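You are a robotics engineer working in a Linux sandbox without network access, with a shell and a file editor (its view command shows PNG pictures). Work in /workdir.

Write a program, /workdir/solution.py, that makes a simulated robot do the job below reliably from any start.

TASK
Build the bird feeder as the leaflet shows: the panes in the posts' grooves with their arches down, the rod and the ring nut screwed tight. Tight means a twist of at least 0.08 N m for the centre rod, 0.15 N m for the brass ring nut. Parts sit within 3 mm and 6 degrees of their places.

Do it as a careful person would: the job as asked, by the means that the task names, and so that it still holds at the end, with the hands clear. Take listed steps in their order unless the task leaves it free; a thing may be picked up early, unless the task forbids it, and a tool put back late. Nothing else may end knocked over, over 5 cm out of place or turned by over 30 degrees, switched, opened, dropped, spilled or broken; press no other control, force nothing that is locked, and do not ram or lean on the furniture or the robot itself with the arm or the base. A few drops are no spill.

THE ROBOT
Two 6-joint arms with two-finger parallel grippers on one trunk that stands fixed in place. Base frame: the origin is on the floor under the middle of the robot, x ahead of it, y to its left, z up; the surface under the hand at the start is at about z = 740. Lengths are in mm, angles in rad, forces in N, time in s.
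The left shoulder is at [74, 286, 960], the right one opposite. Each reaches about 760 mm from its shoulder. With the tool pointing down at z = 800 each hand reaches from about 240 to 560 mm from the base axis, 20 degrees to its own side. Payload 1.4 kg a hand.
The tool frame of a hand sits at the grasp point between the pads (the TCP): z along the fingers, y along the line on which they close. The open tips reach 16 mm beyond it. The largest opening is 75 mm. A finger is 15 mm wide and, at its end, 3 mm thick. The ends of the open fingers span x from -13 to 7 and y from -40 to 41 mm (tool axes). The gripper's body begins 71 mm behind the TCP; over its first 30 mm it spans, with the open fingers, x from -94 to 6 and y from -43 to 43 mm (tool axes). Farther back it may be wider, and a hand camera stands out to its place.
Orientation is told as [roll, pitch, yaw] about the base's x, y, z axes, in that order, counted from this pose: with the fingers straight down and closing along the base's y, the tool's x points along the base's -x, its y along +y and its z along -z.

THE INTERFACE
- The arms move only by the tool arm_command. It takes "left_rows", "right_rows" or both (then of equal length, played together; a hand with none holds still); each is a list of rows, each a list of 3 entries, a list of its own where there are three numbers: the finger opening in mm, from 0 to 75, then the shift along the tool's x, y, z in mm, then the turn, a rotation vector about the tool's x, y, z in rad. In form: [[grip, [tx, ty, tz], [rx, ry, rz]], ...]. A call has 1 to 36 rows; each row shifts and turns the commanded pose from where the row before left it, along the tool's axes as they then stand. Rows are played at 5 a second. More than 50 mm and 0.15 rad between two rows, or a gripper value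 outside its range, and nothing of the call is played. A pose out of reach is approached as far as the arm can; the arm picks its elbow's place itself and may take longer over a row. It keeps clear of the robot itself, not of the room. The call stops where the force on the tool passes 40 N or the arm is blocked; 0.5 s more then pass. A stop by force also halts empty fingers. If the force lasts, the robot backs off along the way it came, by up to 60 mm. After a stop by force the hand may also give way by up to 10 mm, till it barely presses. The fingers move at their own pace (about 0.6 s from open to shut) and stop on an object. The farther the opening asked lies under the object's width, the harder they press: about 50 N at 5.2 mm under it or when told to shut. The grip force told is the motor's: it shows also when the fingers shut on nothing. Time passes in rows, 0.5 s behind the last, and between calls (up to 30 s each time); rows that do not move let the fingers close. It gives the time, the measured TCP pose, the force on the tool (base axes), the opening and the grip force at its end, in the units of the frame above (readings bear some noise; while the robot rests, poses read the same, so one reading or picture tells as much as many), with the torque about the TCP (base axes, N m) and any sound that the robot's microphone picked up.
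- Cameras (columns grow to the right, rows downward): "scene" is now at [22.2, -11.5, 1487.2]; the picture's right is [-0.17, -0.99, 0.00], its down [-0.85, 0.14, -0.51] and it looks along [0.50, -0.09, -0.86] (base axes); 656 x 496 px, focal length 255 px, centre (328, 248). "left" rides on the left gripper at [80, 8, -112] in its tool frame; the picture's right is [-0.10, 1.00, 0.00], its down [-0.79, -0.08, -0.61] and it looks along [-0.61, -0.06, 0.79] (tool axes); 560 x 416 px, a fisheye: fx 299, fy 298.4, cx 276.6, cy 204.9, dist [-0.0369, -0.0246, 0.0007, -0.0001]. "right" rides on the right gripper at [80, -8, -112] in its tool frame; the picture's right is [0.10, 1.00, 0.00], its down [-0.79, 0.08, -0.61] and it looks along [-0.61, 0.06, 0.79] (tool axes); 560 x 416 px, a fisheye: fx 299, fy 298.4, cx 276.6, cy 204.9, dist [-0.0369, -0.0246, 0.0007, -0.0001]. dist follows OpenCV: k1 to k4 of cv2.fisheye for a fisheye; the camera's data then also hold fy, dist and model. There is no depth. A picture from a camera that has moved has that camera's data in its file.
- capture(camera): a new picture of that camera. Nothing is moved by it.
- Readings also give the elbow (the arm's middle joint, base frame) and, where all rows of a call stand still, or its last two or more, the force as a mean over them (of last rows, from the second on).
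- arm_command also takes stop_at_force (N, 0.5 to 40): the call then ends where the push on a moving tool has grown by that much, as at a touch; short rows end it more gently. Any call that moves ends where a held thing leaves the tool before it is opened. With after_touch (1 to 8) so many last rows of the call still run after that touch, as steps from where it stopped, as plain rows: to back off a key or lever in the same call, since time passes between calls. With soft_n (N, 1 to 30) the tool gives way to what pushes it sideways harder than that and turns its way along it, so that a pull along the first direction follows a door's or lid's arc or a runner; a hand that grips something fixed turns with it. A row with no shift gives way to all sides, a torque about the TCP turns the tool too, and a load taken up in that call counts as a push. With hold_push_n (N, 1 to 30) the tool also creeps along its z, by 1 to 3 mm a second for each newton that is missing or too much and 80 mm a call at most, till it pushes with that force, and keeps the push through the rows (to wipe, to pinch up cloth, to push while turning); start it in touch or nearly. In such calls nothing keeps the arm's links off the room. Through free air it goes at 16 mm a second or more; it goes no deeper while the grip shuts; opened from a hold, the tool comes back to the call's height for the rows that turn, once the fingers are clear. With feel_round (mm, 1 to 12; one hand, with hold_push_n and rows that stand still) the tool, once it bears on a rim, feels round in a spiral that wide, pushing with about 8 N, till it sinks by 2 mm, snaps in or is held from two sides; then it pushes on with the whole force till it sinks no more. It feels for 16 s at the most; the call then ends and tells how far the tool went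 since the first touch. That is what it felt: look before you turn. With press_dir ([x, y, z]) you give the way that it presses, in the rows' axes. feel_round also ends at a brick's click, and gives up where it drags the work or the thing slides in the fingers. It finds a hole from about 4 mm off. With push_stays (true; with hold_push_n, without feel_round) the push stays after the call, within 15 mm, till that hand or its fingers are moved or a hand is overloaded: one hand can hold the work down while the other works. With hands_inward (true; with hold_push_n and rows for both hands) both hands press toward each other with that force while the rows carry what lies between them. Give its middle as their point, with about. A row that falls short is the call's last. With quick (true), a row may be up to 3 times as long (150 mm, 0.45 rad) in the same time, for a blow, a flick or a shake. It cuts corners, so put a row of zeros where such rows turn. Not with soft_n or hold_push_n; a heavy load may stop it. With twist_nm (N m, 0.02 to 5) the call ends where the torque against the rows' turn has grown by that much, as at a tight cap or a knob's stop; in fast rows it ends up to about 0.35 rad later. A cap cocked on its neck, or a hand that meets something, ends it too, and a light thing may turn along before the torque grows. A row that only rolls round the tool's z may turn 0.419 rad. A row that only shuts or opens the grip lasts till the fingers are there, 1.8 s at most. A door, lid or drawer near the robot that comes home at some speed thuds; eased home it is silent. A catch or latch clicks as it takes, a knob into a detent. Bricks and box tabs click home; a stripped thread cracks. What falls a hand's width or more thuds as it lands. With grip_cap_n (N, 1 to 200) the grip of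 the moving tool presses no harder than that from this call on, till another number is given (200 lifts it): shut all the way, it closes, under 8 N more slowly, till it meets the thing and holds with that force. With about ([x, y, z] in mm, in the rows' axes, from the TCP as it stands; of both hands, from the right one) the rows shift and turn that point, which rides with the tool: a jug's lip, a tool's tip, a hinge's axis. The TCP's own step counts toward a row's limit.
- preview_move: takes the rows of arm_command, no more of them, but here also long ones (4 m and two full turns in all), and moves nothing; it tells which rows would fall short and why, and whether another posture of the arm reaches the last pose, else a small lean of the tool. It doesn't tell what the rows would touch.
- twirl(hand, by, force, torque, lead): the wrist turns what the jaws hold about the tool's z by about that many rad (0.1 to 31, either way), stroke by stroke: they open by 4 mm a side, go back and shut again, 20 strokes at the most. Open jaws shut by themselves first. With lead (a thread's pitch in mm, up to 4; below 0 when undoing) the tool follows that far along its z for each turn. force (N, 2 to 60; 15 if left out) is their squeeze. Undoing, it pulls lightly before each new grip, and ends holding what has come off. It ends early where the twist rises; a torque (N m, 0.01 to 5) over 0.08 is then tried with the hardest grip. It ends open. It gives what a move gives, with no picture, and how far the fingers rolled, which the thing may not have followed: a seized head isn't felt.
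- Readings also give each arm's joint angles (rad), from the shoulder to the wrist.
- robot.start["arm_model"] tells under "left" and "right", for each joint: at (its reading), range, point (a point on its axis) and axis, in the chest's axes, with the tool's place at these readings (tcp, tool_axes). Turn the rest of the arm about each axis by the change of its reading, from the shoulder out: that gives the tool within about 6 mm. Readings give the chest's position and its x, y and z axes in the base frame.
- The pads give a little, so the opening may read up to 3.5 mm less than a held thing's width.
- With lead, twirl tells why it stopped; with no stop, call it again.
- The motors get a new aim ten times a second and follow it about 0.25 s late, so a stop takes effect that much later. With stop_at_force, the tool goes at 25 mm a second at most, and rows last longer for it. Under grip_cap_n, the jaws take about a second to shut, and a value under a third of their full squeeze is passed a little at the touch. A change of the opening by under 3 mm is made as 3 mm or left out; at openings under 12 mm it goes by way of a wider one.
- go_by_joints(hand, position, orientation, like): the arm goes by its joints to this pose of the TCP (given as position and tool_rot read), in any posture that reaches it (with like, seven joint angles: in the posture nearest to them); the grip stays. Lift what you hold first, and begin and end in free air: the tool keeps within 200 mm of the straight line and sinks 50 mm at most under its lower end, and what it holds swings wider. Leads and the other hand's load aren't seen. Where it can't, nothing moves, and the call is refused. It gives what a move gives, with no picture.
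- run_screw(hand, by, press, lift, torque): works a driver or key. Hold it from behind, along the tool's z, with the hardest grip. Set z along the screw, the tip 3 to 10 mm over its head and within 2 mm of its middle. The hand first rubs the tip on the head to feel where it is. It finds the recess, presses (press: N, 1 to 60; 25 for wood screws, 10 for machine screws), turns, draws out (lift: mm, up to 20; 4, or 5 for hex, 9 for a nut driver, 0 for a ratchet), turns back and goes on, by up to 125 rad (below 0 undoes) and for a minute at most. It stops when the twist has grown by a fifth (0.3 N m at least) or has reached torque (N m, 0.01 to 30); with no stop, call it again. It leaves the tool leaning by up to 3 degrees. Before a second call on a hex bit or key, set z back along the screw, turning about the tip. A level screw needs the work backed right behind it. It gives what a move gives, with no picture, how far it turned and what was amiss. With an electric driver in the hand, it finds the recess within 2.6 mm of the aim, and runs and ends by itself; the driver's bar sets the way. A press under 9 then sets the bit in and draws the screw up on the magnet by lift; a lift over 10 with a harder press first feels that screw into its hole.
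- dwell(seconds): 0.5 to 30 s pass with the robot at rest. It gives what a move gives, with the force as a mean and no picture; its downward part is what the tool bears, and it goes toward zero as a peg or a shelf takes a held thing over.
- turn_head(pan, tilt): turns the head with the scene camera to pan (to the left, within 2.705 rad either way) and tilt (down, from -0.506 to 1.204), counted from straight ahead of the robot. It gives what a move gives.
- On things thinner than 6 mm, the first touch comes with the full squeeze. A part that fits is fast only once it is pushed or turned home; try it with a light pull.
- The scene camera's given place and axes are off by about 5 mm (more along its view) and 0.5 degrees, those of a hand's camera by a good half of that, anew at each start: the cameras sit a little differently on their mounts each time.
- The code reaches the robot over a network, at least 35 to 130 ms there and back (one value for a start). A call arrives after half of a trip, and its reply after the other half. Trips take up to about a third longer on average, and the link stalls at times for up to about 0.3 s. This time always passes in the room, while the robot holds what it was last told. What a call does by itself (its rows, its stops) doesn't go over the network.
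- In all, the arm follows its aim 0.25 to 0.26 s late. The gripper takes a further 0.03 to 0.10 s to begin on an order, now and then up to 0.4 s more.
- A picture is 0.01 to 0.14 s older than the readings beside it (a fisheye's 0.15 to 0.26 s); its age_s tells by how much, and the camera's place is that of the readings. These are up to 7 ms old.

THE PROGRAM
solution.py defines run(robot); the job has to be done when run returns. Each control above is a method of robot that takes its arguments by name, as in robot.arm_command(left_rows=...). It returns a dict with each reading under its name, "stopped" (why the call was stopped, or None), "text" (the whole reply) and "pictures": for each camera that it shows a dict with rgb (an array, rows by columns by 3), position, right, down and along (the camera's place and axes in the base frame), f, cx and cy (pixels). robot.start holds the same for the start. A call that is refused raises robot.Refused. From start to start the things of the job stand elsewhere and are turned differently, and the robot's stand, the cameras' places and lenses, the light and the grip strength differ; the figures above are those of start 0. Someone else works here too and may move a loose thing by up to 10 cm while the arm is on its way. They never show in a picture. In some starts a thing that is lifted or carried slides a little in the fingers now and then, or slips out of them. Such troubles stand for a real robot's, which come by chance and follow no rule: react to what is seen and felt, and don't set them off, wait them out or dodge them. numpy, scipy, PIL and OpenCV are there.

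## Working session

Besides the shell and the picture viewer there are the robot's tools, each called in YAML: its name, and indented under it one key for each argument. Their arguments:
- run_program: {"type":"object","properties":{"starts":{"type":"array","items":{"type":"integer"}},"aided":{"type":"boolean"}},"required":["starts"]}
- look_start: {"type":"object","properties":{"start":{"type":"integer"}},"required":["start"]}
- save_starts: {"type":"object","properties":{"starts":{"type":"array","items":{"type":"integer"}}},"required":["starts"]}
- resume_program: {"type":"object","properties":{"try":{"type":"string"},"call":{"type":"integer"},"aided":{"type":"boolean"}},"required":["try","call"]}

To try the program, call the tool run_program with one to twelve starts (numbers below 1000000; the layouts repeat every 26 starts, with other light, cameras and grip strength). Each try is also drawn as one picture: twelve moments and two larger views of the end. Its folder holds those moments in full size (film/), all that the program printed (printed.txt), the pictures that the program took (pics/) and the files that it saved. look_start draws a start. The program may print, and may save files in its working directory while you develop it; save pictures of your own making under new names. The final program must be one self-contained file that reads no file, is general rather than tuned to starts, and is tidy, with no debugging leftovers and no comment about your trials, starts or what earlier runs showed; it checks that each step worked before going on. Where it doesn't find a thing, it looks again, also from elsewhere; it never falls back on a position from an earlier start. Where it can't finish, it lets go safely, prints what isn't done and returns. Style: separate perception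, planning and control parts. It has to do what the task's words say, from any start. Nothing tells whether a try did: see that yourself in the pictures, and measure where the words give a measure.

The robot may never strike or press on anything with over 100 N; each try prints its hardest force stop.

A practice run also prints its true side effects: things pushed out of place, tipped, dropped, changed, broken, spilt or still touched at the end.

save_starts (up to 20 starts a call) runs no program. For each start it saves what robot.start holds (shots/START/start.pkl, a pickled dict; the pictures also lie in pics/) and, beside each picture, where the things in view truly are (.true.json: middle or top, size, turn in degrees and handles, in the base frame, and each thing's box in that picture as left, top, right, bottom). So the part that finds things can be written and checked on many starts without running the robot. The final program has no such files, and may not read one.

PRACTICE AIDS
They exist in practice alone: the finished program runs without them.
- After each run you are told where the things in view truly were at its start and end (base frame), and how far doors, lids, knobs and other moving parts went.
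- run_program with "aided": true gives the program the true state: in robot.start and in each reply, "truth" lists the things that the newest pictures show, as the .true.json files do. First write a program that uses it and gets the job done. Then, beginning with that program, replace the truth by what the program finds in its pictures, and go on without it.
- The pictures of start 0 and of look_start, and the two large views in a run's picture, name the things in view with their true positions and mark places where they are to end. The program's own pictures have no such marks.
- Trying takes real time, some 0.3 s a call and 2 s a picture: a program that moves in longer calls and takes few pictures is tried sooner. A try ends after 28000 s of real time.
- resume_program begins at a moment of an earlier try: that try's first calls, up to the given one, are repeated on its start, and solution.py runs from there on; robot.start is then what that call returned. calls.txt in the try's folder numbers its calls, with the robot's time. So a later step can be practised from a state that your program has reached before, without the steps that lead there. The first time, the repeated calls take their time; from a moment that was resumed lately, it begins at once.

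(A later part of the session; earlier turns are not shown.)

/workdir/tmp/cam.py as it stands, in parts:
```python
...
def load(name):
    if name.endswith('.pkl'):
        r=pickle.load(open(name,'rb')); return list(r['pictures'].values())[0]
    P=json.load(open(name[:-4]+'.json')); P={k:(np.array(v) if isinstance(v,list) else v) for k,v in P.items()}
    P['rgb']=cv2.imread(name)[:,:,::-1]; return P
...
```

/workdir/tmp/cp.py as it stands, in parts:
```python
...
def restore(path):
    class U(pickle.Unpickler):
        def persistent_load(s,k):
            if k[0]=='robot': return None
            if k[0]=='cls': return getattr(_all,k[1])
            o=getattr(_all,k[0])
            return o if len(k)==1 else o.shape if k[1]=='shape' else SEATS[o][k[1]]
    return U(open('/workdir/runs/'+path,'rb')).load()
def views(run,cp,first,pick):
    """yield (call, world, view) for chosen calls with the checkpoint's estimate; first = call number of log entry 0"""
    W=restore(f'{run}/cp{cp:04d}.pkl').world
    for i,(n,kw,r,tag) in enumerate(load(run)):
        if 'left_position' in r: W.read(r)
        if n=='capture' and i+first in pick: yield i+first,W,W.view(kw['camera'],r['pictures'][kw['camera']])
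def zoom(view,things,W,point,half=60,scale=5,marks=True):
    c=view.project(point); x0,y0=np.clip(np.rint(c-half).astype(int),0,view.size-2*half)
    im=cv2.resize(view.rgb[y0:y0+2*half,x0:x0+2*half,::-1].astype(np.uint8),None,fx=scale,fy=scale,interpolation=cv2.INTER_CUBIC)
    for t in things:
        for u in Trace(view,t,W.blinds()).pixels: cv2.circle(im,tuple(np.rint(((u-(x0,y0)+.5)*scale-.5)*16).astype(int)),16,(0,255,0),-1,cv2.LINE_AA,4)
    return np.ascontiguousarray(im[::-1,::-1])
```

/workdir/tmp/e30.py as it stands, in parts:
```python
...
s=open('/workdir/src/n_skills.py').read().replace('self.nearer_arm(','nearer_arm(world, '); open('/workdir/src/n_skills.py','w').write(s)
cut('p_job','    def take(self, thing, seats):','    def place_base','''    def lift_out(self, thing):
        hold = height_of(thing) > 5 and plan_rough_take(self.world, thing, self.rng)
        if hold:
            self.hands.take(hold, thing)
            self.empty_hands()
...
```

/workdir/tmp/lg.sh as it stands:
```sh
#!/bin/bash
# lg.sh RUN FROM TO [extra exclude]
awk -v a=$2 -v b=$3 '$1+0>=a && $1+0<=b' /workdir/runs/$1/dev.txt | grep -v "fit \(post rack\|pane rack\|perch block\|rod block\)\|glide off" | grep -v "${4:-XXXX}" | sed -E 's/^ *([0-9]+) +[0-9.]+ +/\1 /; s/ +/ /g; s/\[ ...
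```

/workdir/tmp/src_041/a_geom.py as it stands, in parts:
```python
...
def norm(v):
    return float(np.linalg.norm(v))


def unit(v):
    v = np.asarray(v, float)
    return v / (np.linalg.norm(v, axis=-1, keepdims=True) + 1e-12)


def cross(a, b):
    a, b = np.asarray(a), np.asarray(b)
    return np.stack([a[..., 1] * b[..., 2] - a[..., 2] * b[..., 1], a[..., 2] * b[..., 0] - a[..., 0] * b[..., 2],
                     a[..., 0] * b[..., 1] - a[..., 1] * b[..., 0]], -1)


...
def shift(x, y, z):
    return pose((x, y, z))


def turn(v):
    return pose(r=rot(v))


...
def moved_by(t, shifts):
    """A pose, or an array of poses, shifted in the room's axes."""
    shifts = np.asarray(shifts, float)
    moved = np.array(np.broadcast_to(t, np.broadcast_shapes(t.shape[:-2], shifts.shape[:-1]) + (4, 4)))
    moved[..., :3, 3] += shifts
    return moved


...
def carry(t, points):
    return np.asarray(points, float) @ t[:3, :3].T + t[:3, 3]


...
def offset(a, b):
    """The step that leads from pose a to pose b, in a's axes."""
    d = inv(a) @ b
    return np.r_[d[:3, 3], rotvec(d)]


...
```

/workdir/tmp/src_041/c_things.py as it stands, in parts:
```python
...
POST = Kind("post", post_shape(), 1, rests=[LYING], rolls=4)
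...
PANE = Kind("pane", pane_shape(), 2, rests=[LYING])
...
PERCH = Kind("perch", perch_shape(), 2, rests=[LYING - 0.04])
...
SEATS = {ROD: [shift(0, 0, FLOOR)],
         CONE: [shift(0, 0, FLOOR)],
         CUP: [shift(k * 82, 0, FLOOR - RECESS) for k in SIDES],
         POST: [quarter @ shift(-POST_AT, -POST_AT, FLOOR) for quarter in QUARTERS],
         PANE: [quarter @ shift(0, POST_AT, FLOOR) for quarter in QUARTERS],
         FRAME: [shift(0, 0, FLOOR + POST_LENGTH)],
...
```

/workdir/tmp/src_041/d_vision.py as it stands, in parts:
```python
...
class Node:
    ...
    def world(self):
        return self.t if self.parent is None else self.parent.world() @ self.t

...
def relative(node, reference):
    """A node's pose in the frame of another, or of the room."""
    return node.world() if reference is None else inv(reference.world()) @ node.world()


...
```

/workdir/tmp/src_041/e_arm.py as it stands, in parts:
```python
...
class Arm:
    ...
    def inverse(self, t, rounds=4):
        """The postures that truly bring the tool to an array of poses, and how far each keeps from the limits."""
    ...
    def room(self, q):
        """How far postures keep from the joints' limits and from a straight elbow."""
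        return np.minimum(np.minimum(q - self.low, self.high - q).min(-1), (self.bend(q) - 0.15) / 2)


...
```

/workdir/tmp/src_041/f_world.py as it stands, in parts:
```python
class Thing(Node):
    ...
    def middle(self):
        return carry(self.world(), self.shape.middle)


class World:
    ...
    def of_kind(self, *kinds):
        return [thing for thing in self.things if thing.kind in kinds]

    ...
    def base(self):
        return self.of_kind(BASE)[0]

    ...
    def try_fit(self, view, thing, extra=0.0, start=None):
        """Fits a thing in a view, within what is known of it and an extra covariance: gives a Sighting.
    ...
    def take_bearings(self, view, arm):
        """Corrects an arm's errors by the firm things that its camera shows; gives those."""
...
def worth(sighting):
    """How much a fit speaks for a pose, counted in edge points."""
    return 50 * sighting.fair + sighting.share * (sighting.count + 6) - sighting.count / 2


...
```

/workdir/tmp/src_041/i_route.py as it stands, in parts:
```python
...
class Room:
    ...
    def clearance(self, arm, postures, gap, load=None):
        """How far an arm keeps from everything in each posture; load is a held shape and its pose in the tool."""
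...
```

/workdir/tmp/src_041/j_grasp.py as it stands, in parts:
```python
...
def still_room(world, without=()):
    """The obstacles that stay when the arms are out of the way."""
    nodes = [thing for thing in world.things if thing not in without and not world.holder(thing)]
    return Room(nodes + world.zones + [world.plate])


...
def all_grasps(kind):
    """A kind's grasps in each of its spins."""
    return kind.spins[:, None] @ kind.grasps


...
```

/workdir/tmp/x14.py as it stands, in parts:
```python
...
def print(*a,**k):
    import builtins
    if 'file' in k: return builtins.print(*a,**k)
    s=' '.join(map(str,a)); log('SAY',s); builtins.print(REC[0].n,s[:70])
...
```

```bash
cd /workdir/tmp; ./lg.sh 041_start151 677 759 "fit.\? " | head -70; cat > h1.py <<'E'
from cp import *
from top import topview
job=restore('041_start151/cp0758.pkl'); W=job.world
for t in W.of_kind(PERCH): print(t.seat is not None,relative(t,W.base)[:3].round(2),t.middle().round(),t.misses)
print(W.base.t.round(2))
E
OMP_NUM_THREADS=1 python3 h1.py; ls ../runs/041_start151/dv | tail -22 | tr '\n' ' '; grep -n "PERCH" ../src/c_things.py; grep -n "def perch_shape" -A14 ../src/c_things.py;  grep -n "def base_shape" -A32 ../src/c_things.py
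```

```text
677 -> None h 0.1 err[-0.27 0.04][2 -2 -4] bias[-0.5 0 -0.9]
677 CHECKPOINT perch
677 advance
677 install (perch,perch)
677 bring perch ([0 83 39])
677 find perch right
680 take right[17 14 20]z[0.16 -0.99 0 ] perch
680 close_on right[17 14 20]z[0.16 -0.99 0 ] perch
685 grip (0,200.00) right tcp[342.3 -116 760.2] gap10.6 F 51.1 M 0.0 0.02 spring -0.01
687 hand_over right [0.97 0.56 1.84 -0.92 1.69 -1.72] left[-16 3 31]z[-0.2 -0.3 -0.93]
688 close_on left[-16 3 31]z[-0.2 -0.3 -0.93] perch
693 grip (0,200.00) left tcp[503.6 138.1 1064.4] gap9.9 F 51.4 M -0.01 -0.03 spring -0.04
693 let_go right 11.60
694 grip (19.60) right tcp[475.5 158.8 1042.9] gap19.5 F 0.0 M 0.06 -0.01 spring -0.05
696 approach
699 -> None h 42.5 err[-0.07 0.82][2 8 -3] bias[0 0 0]
699 descend 28.50
700 -> None h 27.5 err[0.4 0.05][-0 -1 -2] bias[-0.2 -0 0 ]
700 align 13.50 [0 0]
707 -> None h 13.2 err[-0.83 -0.01][-1 -1 -3] bias[-1.2 1.4 -0.1]
707 check_hold
707 SHOWN perch 0.79
707 probe 11.00
708 TROUBLE the left arm stopped: stopped in row 2 (left hand): the held thing left the tool; the commanded pose is now 
708 SAY Trying again: the left arm stopped: stopped in row 2 (left hand): the held thing left the tool; the commanded po
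708 advance
708 find perch
708 track_down perch
712 LIKELY perch 2 shots share 0.78 merit 113 lead 25 [282 89 783] [-0.01 -0.13 -0.99]
718 LIKELY perch 5 shots share 0.83 merit 272 lead 30 [283 89 783] [0 -0.16 -0.99]
718 review
718 inspect (frame,perch,perch,cup,cup)
731 INSPECT -> ()
731 install (perch,perch)
731 bring perch ([0 83 39])
731 find perch
732 track_down perch
736 LIKELY perch 2 shots share 0.77 merit 118 lead 15 [283 89 782] [-0 0.14 -0.99]
742 LIKELY perch 5 shots share 0.81 merit 277 lead 18 [282 89 783] [0.01 -0.12 -0.99]
748 LIKELY perch 8 shots share 0.82 merit 417 lead 64 [282 89 783] [0 0.15 -0.99]
748 TROUBLE the perch is out of reach
748 SAY Trying again: the perch is out of reach
748 advance
748 install (perch,perch)
748 bring perch ([0 83 39])
748 find perch
748 track_down perch
752 LIKELY perch 2 shots share 0.79 merit 112 lead 5 [289 89 763] [0.03 0.68 0.73]
758 LIKELY perch 5 shots share 0.82 merit 289 lead 32 [282 88 783] [0.01 -0.09 -1 ]
758 TROUBLE the perch is out of reach
758 SAY Trying again: the perch is out of reach
758 advance
758 install (perch,perch)
758 bring perch ([0 83 39])
758 TROUBLE the perch is out of reach
758 SAY Trying again: the perch is out of reach
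758 advance
758 install (perch,perch)
758 bring perch ([0 83 39])
758 TROUBLE the perch is out of reach
758 SAY Trying again: the perch is out of reach
758 advance
758 install (perch,perch)
758 bring perch ([0 83 39])
758 TROUBLE the perch is out of reach
758 SAY Trying again: the perch is out of reach
758 advance
758 install (perch,perch)
758 bring perch ([0 83 39])
758 TROUBLE the perch is out of reach
True [[   0.     -1.      0.   -112.89]
 [   1.      0.     -0.     -0.35]
 [   0.      0.      1.     39.12]] [339. -35. 787.] 0
False [[ 1.    0.02  0.01  9.48]
 [ 0.02 -1.    0.09 57.93]
 [ 0.01 -0.09 -1.   50.72]] [282.  88. 783.] 0
False [[  -1.      0.      0.02 -227.45]
 [   0.02   -0.04    1.   -314.27]
 [   0.      1.      0.04    5.19]] [ 643. -155.  745.] 0
True [[  1.     0.     0.     0.04]
 [ -0.     1.    -0.   -82.87]
 [ -0.     0.     1.    39.16]] [423.  76. 787.] 0
[[  0.02  -1.    -0.   340.34]
 [  1.     0.02  -0.    77.71]
 [  0.    -0.     1.   740.22]
 [  0.     0.     0.     1.  ]]
0729.jpg 0731.jpg 0734.jpg 0736.jpg 0738.jpg 0740.jpg 0742.jpg 0744.jpg 0746.jpg 0748.jpg 0750.jpg 0752.jpg 0754.jpg 0756.jpg 0758.jpg lost0712.jpg lost0718.jpg lost0736.jpg lost0742.jpg lost0748.jpg lost0752.jpg lost0758.jpg 294:PERCH = Kind("perch", perch_shape(), 2, rests=[LYING - 0.04])
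295:PERCH.fits([PIN], (0.6, 0.7), 35)
297:    PERCH.pinch((along, 0, 20), rot(X * angle) @ Y, rot(X * angle) @ -Z, 12, 10, fan(0.8), abs(along) / 100)
300:        PERCH.pinch((along, 0, 20), rot(X * roll) @ Z * side, rot(X * roll) @ -Y * side, 12, 13.5 + 8 * abs(roll),
303:        PERCH.pinch((along, 0, 20), rot(X * 3 * roll) @ Z * side, rot(X * 3 * roll) @ -Y * side, 12, 8, fan(0.9, 0.3), 0.2)
307:            PERCH.pinch((along, 0, height), rot(Z * roll) @ closing, rot(Z * roll) @ -Y * side, width, 13.5 + 8 * abs(roll),
332:PERCH_BLOCK = Kind("perch block", holder_shape(85, 55, 17, itertools.product(43 * (np.arange(4) - 1.5), (-35, 35)),
342:PERCH_SLOTS = [flat(43 * (i - 1.5), 0, 17, PI / 2) for i in range(4)]
352:         PERCH: [quarter @ shift(0, 113 if i % 2 else 83, RIM) for i, quarter in enumerate(QUARTERS)],
102:def perch_shape(half=49.0, radius=6.0, high=20.0, leg=5.15):
103-    s = Shape("green", 5)
104-    s.cone(pose(Z * high, rot(Y * PI / 2)), -half, radius, half, radius)
105-    for k in SIDES:
106-        s.cone(shift(k * 35, 0, 0), 0, leg, high - radius, leg, ends=(True, False))
107-        s.cone(shift(k * 35, 0, 0), -PIN, 3, 0, 3, None)
108-    return s.done()
109-
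110-
111-def roof_shape():
112-    s = Shape("green", 12)
113-    rings = [[(k * r, m * r, z) for k, m in ((1, 1), (-1, 1), (-1, -1), (1, -1))]
114-             for r, z in ((80, 0), (80, 3.5), (12, 38.7))]
115-    s.solid(np.vstack(rings))
116-    s.box((-29, -29, -ROOF_PLUG), (29, 29, 0))
16:def base_shape():
17-    s = Shape("wood", 14)
18-    s.box((-120, -90, 0), (120, 90, FLOOR))
19-    s.cone(pose(), FLOOR, 3, FLOOR + BASE_STUD, 3, None)
20-    for k in SIDES:
21-        s.box((-120, k * 76, FLOOR), (120, k * 90, RIM))
22-        s.box((k * 106, -90, FLOOR), (k * 120, 90, RIM))
23-        s.bore(shift(k * 82, 0, FLOOR), 18.8, 1.0)
24-    for k, m in CORNERS:
25-        s.bore(shift(k * 113, m * 35, RIM), 3.5, 1.0)
26-        s.bore(shift(k * 35, m * 83, RIM), 3.5, 1.0)
27-        s.mortise(k * POST_AT, m * POST_AT, FLOOR, 4.7, 1.0)
28-    s.square(0, 0, RIM, 120, 90, pitch=7.7)
29-    s.square(0, 0, RIM, 106, 76, True, pitch=7.7)
30-    return s.done()
31-
32-
33-def holder_shape(long, wide, high, holes=(), bore=0.0, chamfer=0.0):
34-    """A wooden holder that is screwed to the table."""
35-    s = Shape("wood")
36-    s.box((-long, -wide, 0), (long, wide, high))
37-    s.square(0, 0, high, long, wide, pitch=5.1)
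38-    for x, y in holes:
39-        s.bore(shift(x, y, high), bore, chamfer)
40-    return s.done()
41-
42-
43-def rod_shape(radius=6.85, length=ROD_LENGTH):
44-    s = Shape("steel", 5)
45-    s.cone(pose(), 0, radius, length, radius, ANY, (False, True))
46-    s.cone(pose(), length, 2.8, length + ROD_STUD, 2.8, ANY, (False, True))
47-    return s.done()
48-
```

View /workdir/runs/041_start151/dv/lost0748.jpg

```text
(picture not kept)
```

```bash
cd /workdir/tmp; ./lg.sh 041_start147 519 1056 "fit.\? \|READY\|rival\|-> \|descend\|check_hold\|SHOWN\|probe\|align" | head -230 | cut -c1-110; sed -n 294,309p ../src/c_things.py; grep -n "PANE" ../src/c_things.py
```

```text
523 SAY A post has tipped over.
523 CHECKPOINT pane
523 advance
523 review
523 inspect (post,post,post,pane,cup,cup)
537 SAY A post has tipped over.
537 set_upright post left[0 -3 87]z[0 0.56 -0.83] [385.6 95.7 765.1]
538 close_on left[0 -3 87]z[0 0.56 -0.83] post
543 grip (0,200.00) left tcp[410.7 98.8 852.8] gap15.5 F 55.8 M 0.01 -0.02 spring -0.0
544 let_go left 16.50
545 grip (24.50) left tcp[385.1 97.7 854.3] gap24.5 F 0.1 M -0.02 0.02 spring 0.0
546 CHECKPOINT post
546 advance
546 review
546 inspect (post,post,post,pane,cup,cup)
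559 put_down right [336 -245.5 747.3]
561 let_go right 2.90 14
562 grip (16.90) right tcp[310.8 -331 793.8] gap17.1 F 0.2 M 0.02 0.06 spring 0.04
563 take right[-10 0 100]z[0.68 0 -0.73] pane
563 close_on right[-10 0 100]z[0.68 0 -0.73] pane
568 grip (0,200.00) right tcp[328.4 7.1 865.6] gap1.9 F 54.9 M 0.01 -0.04 spring 0.0
568 pull_out right[-10 0 100]z[0.68 0 -0.73] [338.31 7.1 765.38] [328.4 7.1 987.6]
571 put_down right [230.4 -133.8 754.6]
573 let_go right 2.90 14
574 grip (16.90) right tcp[295.8 -202.2 791.8] gap17.1 F 0.0 M 0.02 -0.03 spring -0.01
575 CHECKPOINT post
575 advance
575 find pane
575 track_down pane
579 LIKELY pane 2 shots share 0.47 merit 30 lead 47 [264 -168 742] [-0 1 -0.01]
585 LIKELY pane 5 shots share 0.61 merit 184 lead 132 [264 -168 742] [0.01 -1 -0.01]
585 find pane
585 track_down pane
589 LIKELY pane 2 shots share 0.63 merit 105 lead 36 [324 -293 742] [-0.01 1 0.01]
595 LIKELY pane 5 shots share 0.58 merit 186 lead 107 [324 -293 742] [-0.01 1 -0 ]
595 take left[6 -0 100]z[-0.68 0 -0.73] pane
596 close_on left[6 -0 100]z[-0.68 0 -0.73] pane
601 grip (0,200.00) left tcp[383.4 56.1 866.1] gap1.9 F 55.0 M -0.04 -0.01 spring -0.0
601 pull_out left[6 -0 100]z[-0.68 0 -0.73] [384.57 51.27 765.47] [383.4 56.1 988.1]
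604 put_down left [262 225.4 754.7]
606 let_go left 2.90 14
607 grip (16.90) left tcp[317 302.5 789.7] gap17.1 F 0.2 M -0.03 -0.03 spring -0.01
608 CHECKPOINT post
608 advance
608 find pane
608 track_down pane
612 LIKELY pane 2 shots share 0.43 merit 30 lead 37 [291 264 743] [0 1 -0]
618 LIKELY pane 5 shots share 0.49 merit 106 lead 85 [290 264 743] [0.01 1 0.01]
618 install (post)
618 bring post ([-45 45 25])
618 take right[-3 0 85]z[0.84 0 -0.54] post
619 close_on right[-3 0 85]z[0.84 0 -0.54] post
621 TROUBLE the post wasn't seen in front of the fingers
621 SAY Trying again: the post wasn't seen in front of the fingers
621 advance
621 find post
622 track_down post
626 LIKELY post 2 shots share 0.75 merit 150 lead 42 [384 6 815] [0 -0.01 1 ]
632 LIKELY post 5 shots share 0.82 merit 394 lead 45 [383 6 815] [0 -0 1]
632 install (pane,pane,pane)
632 bring pane ([0 45 25])
632 take left[-28 -17 5]z[0 1 0] pane
632 close_on left[-28 -17 5]z[0 1 0] pane
637 grip (0,200.00) left tcp[254.8 -117.3 755.2] gap24.8 F 55.6 M -0.03 -0.02 spring 0.0
639 hand_over left [0.37 0.39 2.31 -1.01 1.22 -0.22] right[10 -0 100]z[-0.68 0 -0.73]
640 close_on right[10 -0 100]z[-0.68 0 -0.73] pane
645 grip (0,200.00) right tcp[508.3 17.8 1014.2] gap2.2 F 55.2 M -0.01 -0.02 spring 0.01
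645 let_go left 25.50
646 grip (33.50) left tcp[518.6 71.8 927.4] gap33.5 F 0.1 M 0.05 0.0 spring 0.0
648 approach
665 run_in_grooves
668 TROUBLE the pane sticks on its way down
669 SAY Trying again: the pane sticks on its way down
669 advance
669 review
669 inspect (post,post,post,post,pane,cup,cup)
683 install (pane,pane,pane)
683 bring pane ([0 45 25],[-45 0 25],[-0 -45 25])
683 approach
700 run_in_grooves
710 leave
710 let_go right 2.90
711 grip (10.90) right tcp[329.6 98.3 861.9] gap10.8 F 0.1 M -0.02 -0.03 spring 0.02
714 CHECKPOINT post
714 advance
714 install (pane,pane)
714 bring pane ([0 45 25])
714 take left[-28 17 5]z[0 -1 0] pane
715 close_on left[-28 17 5]z[0 -1 0] pane
720 grip (0,200.00) left tcp[293.9 212.2 755.6] gap24.8 F 54.7 M 0.02 0.0 spring -0.01
722 hand_over left [0.57 0.66 1.53 0.23 1.05 -0.92] right[-10 0 100]z[0.68 0 -0.73]
723 close_on right[-10 0 100]z[0.68 0 -0.73] pane
728 grip (0,200.00) right tcp[501.7 -112.6 930.9] gap1.9 F 55.1 M 0.0 -0.12 spring 0.09
728 let_go left 25.50
729 grip (33.50) left tcp[501.6 -33.3 872.9] gap33.5 F 0.0 M 0.18 0.05 spring 0.01
731 approach
734 TROUBLE the right arm stopped: out of reach
735 SAY Trying again: the right arm stopped: out of reach
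735 advance
735 review
735 inspect (post,post,post,post,pane,pane,cup,cup)
749 install (pane,pane)
749 bring pane ([0 45 25],[-45 0 25])
749 approach
749 TROUBLE the seat is out of the right arm's reach
750 SAY Trying again: the seat is out of the right arm's reach
750 advance
750 review
750 inspect (post,post,post,post,pane,pane,cup,cup)
764 install (pane,pane)
764 bring pane ([0 45 25],[-45 0 25])
764 approach
764 TROUBLE the seat is out of the right arm's reach
765 SAY Trying again: the seat is out of the right arm's reach
765 advance
765 put_down right [289.6 -211.2 754.7]
767 let_go right 2.90 14
768 grip (16.90) right tcp[354.8 -275.5 791.9] gap17.1 F 0.0 M 0.05 -0.03 spring 0.03
769 find pane
769 track_down pane
773 LIKELY pane 2 shots share 0.60 merit 68 lead 3 [321 -249 744] [-0 1 0.01]
779 LIKELY pane 5 shots share 0.56 merit 106 lead 4 [321 -249 745] [0 1 0.01]
785 LIKELY pane 8 shots share 0.60 merit 203 lead 38 [321 -249 744] [0 -1 0]
785 review
785 inspect (post,post,post,post,pane,pane,cup,cup)
799 install (pane,pane)
799 bring pane ([0 45 25])
799 take right[-28 -17 5]z[0 1 0] pane
799 close_on right[-28 -17 5]z[0 1 0] pane
804 grip (0,200.00) right tcp[311.5 -198 754.7] gap25.4 F 54.6 M -0.02 -0.04 spring 0.01
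805 TROUBLE the right arm stopped: stopped in row 5 (right hand): the held thing left the tool; the commanded 
805 SAY Trying again: the right arm stopped: stopped in row 5 (right hand): the held thing left the tool; the 
805 advance
805 find pane
805 track_down pane
809 LIKELY pane 2 shots share 0.69 merit 102 lead 33 [327 -249 745] [0.01 -1 0.01]
815 LIKELY pane 5 shots share 0.60 merit 156 lead 66 [327 -249 745] [-0 -1 -0]
815 install (pane,pane)
815 bring pane ([0 45 25])
815 find pane
815 track_down pane
819 LIKELY pane 2 shots share 0.69 merit 92 lead 22 [324 -293 742] [-0.02 1 0 ]
825 LIKELY pane 5 shots share 0.73 merit 212 lead 97 [324 -293 742] [-0 -1 0]
825 draw right pane [325.8 -283.7 763 ] [60.62 -35 0 ]
826 grip (0,20.00) right tcp[325.4 -264.7 798.8] gap0.0 F 42.5 M 0.0 -0.03 spring -0.0
833 find pane
833 track_down pane
837 LIKELY pane 2 shots share 0.55 merit 64 lead 80 [357 -319 742] [-0.01 1 -0.02]
843 LIKELY pane 5 shots share 0.58 merit 150 lead 126 [357 -319 741] [-0 -1 0]
843 draw right pane [358.1 -310.5 763.3] [24.75 -24.75 0 ]
844 grip (0,20.00) right tcp[329.7 -334.8 813.2] gap0.0 F 42.5 M 0.0 -0.02 spring 0.0
851 find pane
851 track_down pane
855 LIKELY pane 2 shots share 0.48 merit 35 lead 25 [360 -315 747] [-0.09 0.99 -0.04]
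861 LIKELY pane 5 shots share 0.44 merit 52 lead 64 [357 -319 747] [-0.01 0.99 -0.12]
861 take right[-28 17 5]z[0 -1 0] pane
861 close_on right[-28 17 5]z[0 -1 0] pane
863 TROUBLE the pane wasn't seen in front of the fingers
863 SAY Trying again: the pane wasn't seen in front of the fingers
863 advance
863 install (pane,pane)
863 bring pane ([0 45 25])
863 find pane right
865 find pane
865 track_down pane
869 LIKELY pane 2 shots share 0.44 merit 8 lead 10 [359 -321 748] [0.02 -0.99 -0.16]
875 LIKELY pane 5 shots share 0.40 merit -17 lead 13 [360 -321 746] [0.08 -0.99 -0.13]
881 LIKELY pane 8 shots share 0.43 merit 30 lead 121 [358 -320 745] [-0.02 1 -0.09]
881 draw right pane [354.7 -322.8 762.9] [24.75 -24.75 0 ]
882 grip (0,20.00) right tcp[353.3 -326.5 794.9] gap0.0 F 0.1 M -0.03 0.0 spring 0.01
889 find pane
889 track_down pane
893 LIKELY pane 2 shots share 0.47 merit 33 lead 45 [358 -326 747] [-0.02 0.99 -0.13]
899 LIKELY pane 5 shots share 0.40 merit -3 lead 24 [368 -333 742] [-0.02 1 0.01]
899 draw right pane [356.2 -338.6 762.8] [35 0 0]
900 grip (0,20.00) right tcp[396.3 -367 853.2] gap0.0 F 0.1 M 0.01 0.0 spring -0.0
907 find pane
907 track_down pane
911 LIKELY pane 2 shots share 0.40 merit 2 lead 19 [359 -317 762] [0.13 -0.99 -0.05]
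917 LIKELY pane 5 shots share 0.45 merit 57 lead 113 [358 -326 747] [-0.01 0.99 -0.12]
917 take right[-28 17 5]z[0 -1 0] pane
917 close_on right[-28 17 5]z[0 -1 0] pane
922 grip (0,200.00) right tcp[323.9 -286.5 766 ] gap0.0 F 41.9 M 0.04 -0.02 spring 0.0
922 let_go right 24.00
923 grip (32.00) right tcp[324.2 -286.1 766 ] gap31.9 F 0.0 M -0.02 0.0 spring -0.01
924 TROUBLE the fingers shut to 0 mm on the pane
924 SAY Trying again: the fingers shut to 0 mm on the pane
924 advance
924 find pane
924 track_down pane
928 LIKELY pane 2 shots share 0.33 merit -13 lead 4 [368 -333 742] [-0.03 -1 0.02]
934 LIKELY pane 5 shots share 0.37 merit -12 lead 57 [358 -325 747] [0 -0.99 -0.1 ]
940 LIKELY pane 8 shots share 0.40 merit 13 lead 98 [358 -325 746] [0 1 -0.1]
940 install (pane,pane)
940 bring pane ([0 45 25])
940 take right[-28 18 2]z[-0 -0.99 -0.15] pane
940 close_on right[-28 18 2]z[-0 -0.99 -0.15] pane
945 grip (0,200.00) right tcp[324.3 -283.7 761.7] gap0.0 F 42.4 M 0.05 -0.03 spring -0.01
945 let_go right 24.00
946 grip (32.00) right tcp[322.6 -282.9 761.8] gap31.9 F 0.1 M -0.03 -0.02 spring 0.01
947 TROUBLE the fingers shut to 0 mm on the pane
947 SAY Trying again: the fingers shut to 0 mm on the pane
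947 advance
947 find pane
947 track_down pane
951 LIKELY pane 2 shots share 0.53 merit 57 lead 35 [361 -327 747] [-0.01 0.99 -0.13]
957 LIKELY pane 5 shots share 0.48 merit 83 lead 84 [361 -326 744] [-0.02 1 -0.05]
957 install (pane,pane)
957 bring pane ([0 45 25])
957 take right[28 -17 4]z[0 0.99 -0.15] pane
957 close_on right[28 -17 4]z[0 0.99 -0.15] pane
959 TROUBLE the pane wasn't seen in front of the fingers
959 SAY Trying again: the pane wasn't seen in front of the fingers
959 advance
959 install (pane,pane)
959 bring pane ([0 45 25])
959 find pane right
965 track_down pane
969 LIKELY pane 2 shots share 0.33 merit -19 lead 25 [350 -311 749] [-0.06 1 -0.04]
975 LIKELY pane 5 shots share 0.40 merit 14 lead 25 [350 -310 745] [0 -1 0]
975 take right[28 -17 5]z[0 1 0] pane
975 close_on right[28 -17 5]z[0 1 0] pane
980 grip (0,200.00) right tcp[304.8 -333.9 755.4] gap25.4 F 55.1 M 0.02 -0.04 spring -0.01
980 pull_out right[28 -17 5]z[0 1 0] [302.42 -306.37 742.88] [304.8 -333.9 803.4]
981 grip (0,12.00) right tcp[304.1 -334 755.6] gap26.0 F 13.8 M -0.04 0.07 spring -0.01
984 grip (0,200.00) right tcp[304.9 -328 804.1] gap25.1 F 51.7 M 0.03 -0.03 spring -0.0
986 hand_over right [0.38 0.3 2.11 -0.45 1.21 -0.57] left[-10 0 100]z[0.68 0 -0.73]
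987 close_on left[-10 0 100]z[0.68 0 -0.73] pane
992 grip (0,200.00) left tcp[498.8 0.1 999.1] gap1.9 F 55.0 M 0.0 -0.1 spring -0.05
992 let_go right 26.10
PERCH = Kind("perch", perch_shape(), 2, rests=[LYING - 0.04])
PERCH.fits([PIN], (0.6, 0.7), 35)
for along, angle in itertools.product((-17, 0, 17), np.radians((-45, -30, -18, 0, 18, 30, 45))):
    PERCH.pinch((along, 0, 20), rot(X * angle) @ Y, rot(X * angle) @ -Z, 12, 10, fan(0.8), abs(along) / 100)
for side, roll in itertools.product(SIDES, (-0.15, 0, 0.15)):
    for along in (-45, -17, 0, 17, 45):
        PERCH.pinch((along, 0, 20), rot(X * roll) @ Z * side, rot(X * roll) @ -Y * side, 12, 13.5 + 8 * abs(roll),
                    fan(0.96, 0.16), abs(along) / 100 + 2 * abs(roll))
    for along in (-17, 17):
        PERCH.pinch((along, 0, 20), rot(X * 3 * roll) @ Z * side, rot(X * 3 * roll) @ -Y * side, 12, 8, fan(0.9, 0.3), 0.2)
    for along, closing, tilt in itertools.product((-35, 35), (X, -X), fan(0.96, 0.16)):
        barwards = max(-side * closing[0] * tilt, 0)
        for height, width in ((4 + 4.5 * barwards, 10.3), (-7, 6)):
            PERCH.pinch((along, 0, height), rot(Z * roll) @ closing, rot(Z * roll) @ -Y * side, width, 13.5 + 8 * abs(roll),
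                        [tilt], 0.6 + 2 * abs(roll) + (height < 0))

276:PANE = Kind("pane", pane_shape(), 2, rests=[LYING])
277:PANE.fits([POST_LENGTH], (0.9, 0.5), 39, POST, POST_LENGTH + TENON)
279:    PANE.pinch((across, 0, 89), Y, -Z, 3, 11, fan(1.05, 0.15), abs(across) / 100)
281:    PANE.pinch((across, 0, height), Y, -np.sign(across) * X, 3, 6, fan(1.2), 0.5)
283:    PANE.pinch((across, 0, 9), side * Y, Z, 3, 9, fan(1.2), 0.8)
285:        PANE.pinch((across, 0, 2), X, side * Y, 24, 10, side * tilts, extra)
286:        PANE.pinch((across, 0, 3.5), X, side * Y, 24, SKIMMING, side * tilts, extra + 0.5)
335:PANE_RACK = Kind("pane rack", holder_shape(75, 48, 28), 2)
340:         PANE_RACK: (PANE, 24.0, [flat(40 * i - 60, 0, 4, PI / 2) for i in range(4)]),
350:         PANE: [quarter @ shift(0, POST_AT, FLOOR) for quarter in QUARTERS],
```

```bash
cd /workdir/tmp; cat dv.py | head -20; ls ../runs/041_start147/dv | awk '$1+0>=494 && $1+0<=524' | tr '\n' ' '; python3 dv.py 041_start147 495 503 504 512 514 519; cat > h2.py <<'E'
from cp import *
L=load('041_start147')
for a,b in ((496,509),(663,670),(698,711)):
  for i in range(a,b):
    n,kw,r,tag=L[i]
    if n=='arm_command': print(i,len(kw.get('right_rows',[])),np.round(r['right_position'],1),np.round(r['right_force'],1),r['stopped'])
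E
OMP_NUM_THREADS=1 python3 h2.py; ./lg.sh 041_start147 663 669 | head -40
```

```text
import sys,cv2,numpy as np,glob,os
run=sys.argv[1]; ims=[]
have=sorted(int(os.path.basename(f)[:4]) for f in glob.glob(f'/workdir/runs/{run}/dv/[0-9]*.jpg'))
for n in sys.argv[2:]:
    n=min(have,key=lambda k:abs(k-int(n)-.1))
    im=cv2.imread(f'/workdir/runs/{run}/dv/{n:04d}.jpg')
    im=np.ascontiguousarray(im[::-1,::-1]) if im.shape[1]==840 else cv2.resize(im,(840,624))
    cv2.putText(im,str(n),(5,20),0,.7,(255,255,255),2); ims.append(im)
while len(ims)%2 and len(ims)>1: ims.append(ims[0]*0)
im=np.vstack([np.hstack(ims[i:i+2]) for i in range(0,len(ims),2)])
if len(ims)>2: im=cv2.resize(im,None,fx=.75,fy=.75,interpolation=cv2.INTER_AREA)
cv2.imwrite('/workdir/tmp/o.png',im)
0494.jpg 0495.jpg 0503.jpg 0504.jpg 0512.jpg 0514.jpg 0516.jpg 0519.jpg 0521.jpg 0523.jpg 496 2 [331.4  91.8 968.9] [0.2 1.6 0.4] None
497 2 [331.2  92.3 965.8] [ 0.9 -0.1 -0.9] None
498 2 [331.3  92.3 964.1] [-0.3  0.6 -0.2] None
499 2 [331.4  92.1 960.9] [-0.7 -0.1  0.6] None
500 11 [332.9  91.4 960.3] [ 0.2  0.2 -0.4] None
501 7 [331.5  93.  929.6] [ 0.1 -0.7 -0.8] None
502 4 [331.2  93.7 916.7] [-0.4  0.4  0. ] None
505 7 [330.1  94.3 886.7] [ 0.5 -0.6  0.3] None
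506 4 [330.4  95.2 876.4] [0.6 0.9 1.9] None
507 2 [330.7  94.7 876.4] [2.1 3.1 2.7] None
508 16 [332.3  92.  994.4] [ 0.2 -1.1 -0.7] None
663 2 [110.9  25.  969.9] [-1.   0.2 -0.4] None
664 2 [111.   24.8 966.2] [-0.6  0.3  0.7] None
665 2 [111.5  25.4 964.8] [-0.9  1.8  1.1] None
666 2 [111.3  24.8 962.3] [-1.5  0.   1.9] None
667 11 [112.3  25.  962.6] [-0.3 -0.2  1. ] None
668 7 [111.6  25.2 960.4] [-3.8 -5.2 18.5] None
669 6 [112.6  25.6 989.5] [ 0.   0.3 -0.7] None
698 2 [325.3  97.9 969.6] [-0.5 -1.1  0.2] None
699 2 [324.7  97.7 966.5] [-0.4  0.6 -0.4] None
700 2 [323.9  97.2 962.8] [ 0.5  0.8 -0.3] None
701 2 [324.4  97.2 960.4] [0.3 0.8 0.4] None
702 11 [326.7  96.8 962.8] [ 0.   1.2 -0.5] None
703 7 [324.4  96.2 934.1] [-0.8 -0.5  0.3] None
704 5 [325.   97.4 918.6] [ 0.1  0.2 -0.1] None
705 2 [325.1  97.6 915.7] [1.4 4.6 0.4] None
708 7 [325.   98.  884.4] [-0.2 -0.4 -0.5] None
709 4 [324.5  98.7 871.2] [-0.6 -0.3 -0.1] None
710 2 [323.9 100.  869.8] [1.8 2.5 1.9] None
665 -> True h 93.6 err[-0.41 0.3 ][-5 2 -0] bias[0.1 1.6 1.9]
665 run_in_grooves
665 descend 90.00
666 -> None h 91.2 err[0.1 1.01][-3 2 1] bias[0 0.9 1.9]
667 descend 45
668 TROUBLE the pane sticks on its way down
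669 SAY Trying again: the pane sticks on its way down
669 advance
669 review
669 inspect (post,post,post,post,pane,cup,cup)
```

View /workdir/tmp/o.png

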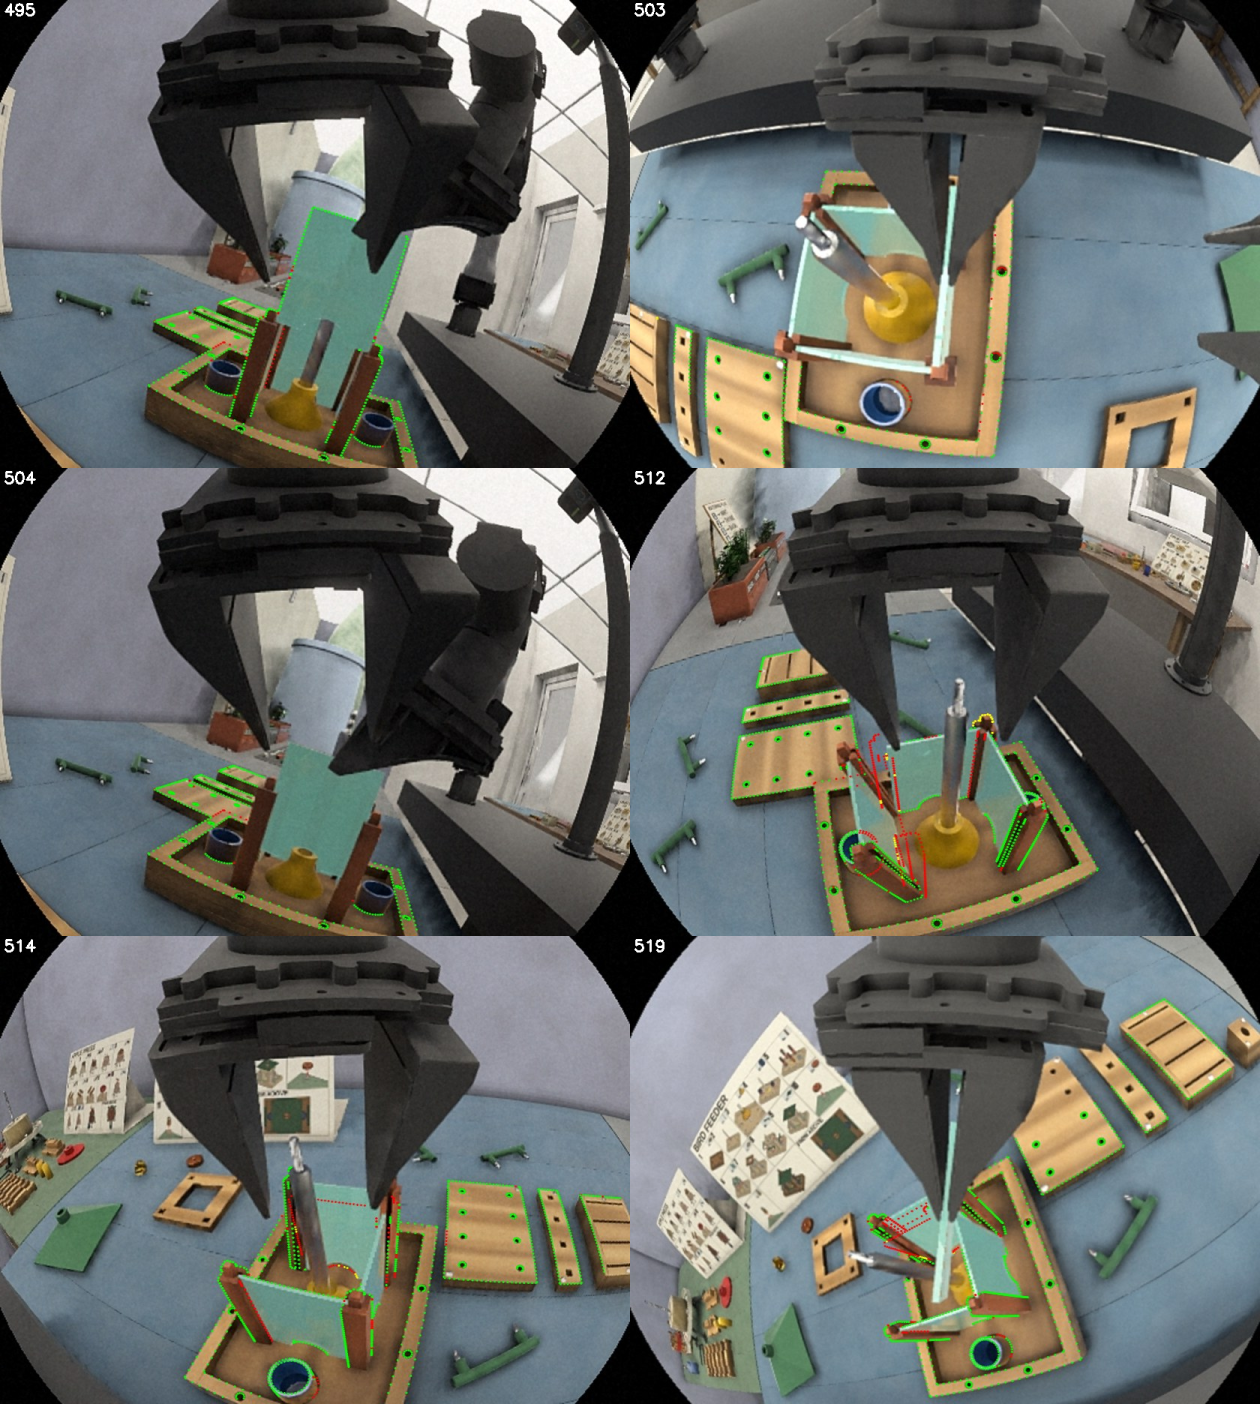

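```bash
cd /workdir/tmp; cat > h3.py <<'E'
from cp import *
run='041_start147'; ims=[]
for c,W,v in views(run,475,0,(495,503,504)):
    arm=W.left if v.node is W.left.camera else W.right
    W.take_bearings(v,arm)
    goal=SEATS[PANE][2]
    posts=[p for p in W.of_kind(POST) if norm((p.seat-goal)[:2,3])<70]
    for post in posts:
        axis=cross(Z,unit(post.t[:3,3]-goal[:3,3]))@post.t[:3,:3]; t=post.t; out=[]
        for a in (-.04,-.02,0,.02,.04,.06,.08):
            post.t=t@turn(axis*a); s=W.try_fit(v,post,np.diag(W.SLACK**2)*20,post.t); out.append('%.2f:n%d/%.2f/%.0f(%.3f)'%(a,s.count,s.share,worth(s),offset(t,s.t)[3:]@axis))
        post.t=t; print(c,post.middle().round(),' '.join(out))
    if c>500: ims.append(zoom(v,posts,W,carry(W.base.world()@goal,Z*50),75,5))
cv2.imwrite('o.png',np.hstack(ims))
E
OMP_NUM_THREADS=1 python3 h3.py; cat > h4.py <<'E'
from cp import *
job=restore('041_start151/cp0758.pkl'); W=job.world
th=[t for t in W.of_kind(PERCH) if t.seat is None][0]; room=still_room(W,[th]); kind=PERCH
G=all_grasps(kind).reshape(-1,4,4); wd=np.tile(kind.widths,2); T=th.world()@G
for arm in W.arms:
    st=[T,T@shift(0,0,-35),moved_by(T,12*Z)]
    q,m=arm.inverse(st,1); ok=np.flatnonzero(m.min(0)>0.0)
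    cl=np.array([room.clearance(arm,s[ok],wd[ok]+12) for s in q])
    for i in np.argsort(-cl.min(0))[:8]: j=ok[i]; print(arm.name,G[j,:3,3].round(),T[j,:3,2].round(2),T[j,:3,1].round(2),wd[j],m[:,j].round(2),cl[:,i].round(1))
E
OMP_NUM_THREADS=1 python3 h4.py; grep -n "def pinch" -A16 ../src/c_things.py
```

```text
495 [296.  98. 815.] -0.04:n55/0.79/57(-0.017) -0.02:n54/0.82/61(-0.006) 0.00:n54/0.80/61(-0.001) 0.02:n54/0.82/64(0.005) 0.04:n55/0.54/33(0.025) 0.06:n59/0.42/12(0.058) 0.08:n61/0.37/8(0.076)
495 [386.  95. 815.] -0.04:n54/0.68/47(-0.021) -0.02:n55/0.82/62(-0.009) 0.00:n55/0.82/62(-0.003) 0.02:n55/0.82/62(0.003) 0.04:n60/0.45/22(0.040) 0.06:n60/0.44/20(0.058) 0.08:n67/0.45/20(0.073)
503 [296.  98. 815.] -0.04:n0/0.00/0(-0.040) -0.02:n0/0.00/0(-0.020) 0.00:n0/0.00/0(0.000) 0.02:n0/0.00/0(0.020) 0.04:n2/0.25/27(0.040) 0.06:n2/0.25/27(0.060) 0.08:n2/0.25/27(0.080)
503 [386.  96. 815.] -0.04:n17/0.26/13(-0.039) -0.02:n20/0.58/37(-0.016) 0.00:n12/0.50/33(-0.001) 0.02:n10/0.56/40(0.014) 0.04:n18/0.33/18(0.040) 0.06:n17/0.30/16(0.060) 0.08:n17/0.30/16(0.080)
504 [296.  98. 815.] -0.04:n55/0.66/41(-0.022) -0.02:n54/0.80/59(-0.008) 0.00:n55/0.85/66(-0.003) 0.02:n54/0.87/68(0.003) 0.04:n60/0.50/24(0.040) 0.06:n60/0.39/10(0.058) 0.08:n67/0.37/7(0.076)
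504 [386.  96. 815.] -0.04:n54/0.55/35(-0.033) -0.02:n55/0.62/44(-0.015) 0.00:n55/0.70/54(0.001) 0.02:n55/0.69/51(0.009) 0.04:n60/0.45/25(0.036) 0.06:n60/0.44/21(0.057) 0.08:n63/0.30/8(0.078)
left [ 33. -11. -21.] [ 0.49  0.1  -0.87] [-0.15  0.99  0.02] 6.0 [0.26 0.3  0.28] [-7.   3.1 -7.5]
left [ 33. -11. -21.] [ 0.49  0.1  -0.87] [-0.15  0.99  0.02] 6.0 [0.26 0.3  0.28] [-7.   3.1 -7.5]
left [-33. -11. -21.] [ 0.49 -0.08 -0.87] [ 0.15  0.99 -0.  ] 6.0 [0.39 0.4  0.41] [-7.5  2.3 -6.2]
left [-33. -11. -21.] [ 0.49 -0.08 -0.87] [ 0.15  0.99 -0.  ] 6.0 [0.39 0.4  0.41] [-7.5  2.3 -6.2]
left [ 35. -10. -19.] [ 0.5   0.01 -0.87] [-0.    1.    0.01] 6.0 [0.2  0.23 0.22] [-7.1  4.2 -8.3]
left [ 35. -10. -19.] [ 0.5   0.01 -0.87] [-0.    1.    0.01] 6.0 [0.2  0.23 0.22] [-7.1  4.2 -8.3]
left [-37. -11. -21.] [ 0.49  0.1  -0.87] [-0.15  0.99  0.02] 6.0 [0.52 0.56 0.54] [-8.2  1.5 -8.6]
left [-37. -11. -21.] [ 0.49  0.1  -0.87] [-0.15  0.99  0.02] 6.0 [0.52 0.56 0.54] [-8.2  1.5 -8.6]
right [ 33. -11. -21.] [ 0.49  0.1  -0.87] [-0.15  0.99  0.02] 6.0 [0.59 0.59 0.58] [-5.3  1.6 -4. ]
right [ 33. -11. -21.] [ 0.49  0.1  -0.87] [-0.15  0.99  0.02] 6.0 [0.59 0.59 0.58] [-5.3  1.6 -4. ]
right [ 35. -10. -19.] [ 0.5   0.01 -0.87] [-0.    1.    0.01] 6.0 [0.54 0.53 0.53] [-6.2  2.9 -3.9]
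right [ 35. -10. -19.] [ 0.5   0.01 -0.87] [-0.    1.    0.01] 6.0 [0.54 0.53 0.53] [-6.2  2.9 -3.9]
right [-33. -11. -21.] [ 0.49 -0.08 -0.87] [ 0.15  0.99 -0.  ] 6.0 [0.69 0.67 0.68] [-8.   1.  -6.8]
right [-33. -11. -21.] [ 0.49 -0.08 -0.87] [ 0.15  0.99 -0.  ] 6.0 [0.69 0.67 0.68] [-8.   1.  -6.8]
right [-37. -11. -21.] [ 0.49  0.1  -0.87] [-0.15  0.99  0.02] 6.0 [0.75 0.76 0.77] [-8.6  0.  -8.6]
right [-37. -11. -21.] [ 0.49  0.1  -0.87] [-0.15  0.99  0.02] 6.0 [0.75 0.76 0.77] [-8.6  0.  -8.6]
217:    def pinch(self, point, closing, way, width, depth, tilts, cost=0.0):
218-        """Adds grasps: the pads close on a point that lies so deep beyond the TCP.
219-
220-        The way in is tilted round the closing line, and the fingertips never reach farther than without a tilt.
221-        At the depth SKIMMING their foremost part is set over the point, and then goes on till it meets what that lies on.
222-        """
223-        way = np.asarray(way, float)
224-        for tilt in tilts:
225-            along = rot(np.multiply(closing, tilt)) @ way
226-            tool = pose(point, np.c_[cross(closing, along), closing, along]) @ shift(3 - 0.4 * depth, 0, -depth)
227-            tips = carry(tool, FINGERTIP) - point
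228-            excess = max((tips @ way).max() - (FINGERTIP[0][2] - depth), 0) * way
229-            if depth == SKIMMING:
230-                excess += cross(way, cross(np.average(tips, 0, np.exp(tips @ way / 1.5)), way))
231-            self.grasps = np.concatenate([self.grasps, [pose(-excess) @ tool]])
232-            self.widths, self.costs = np.r_[self.widths, width], np.r_[self.costs, cost + 0.3 * min(abs(tilt), 1)]
233-            self.shallow = np.r_[self.shallow, max(depth - 11.5, 0)]
```

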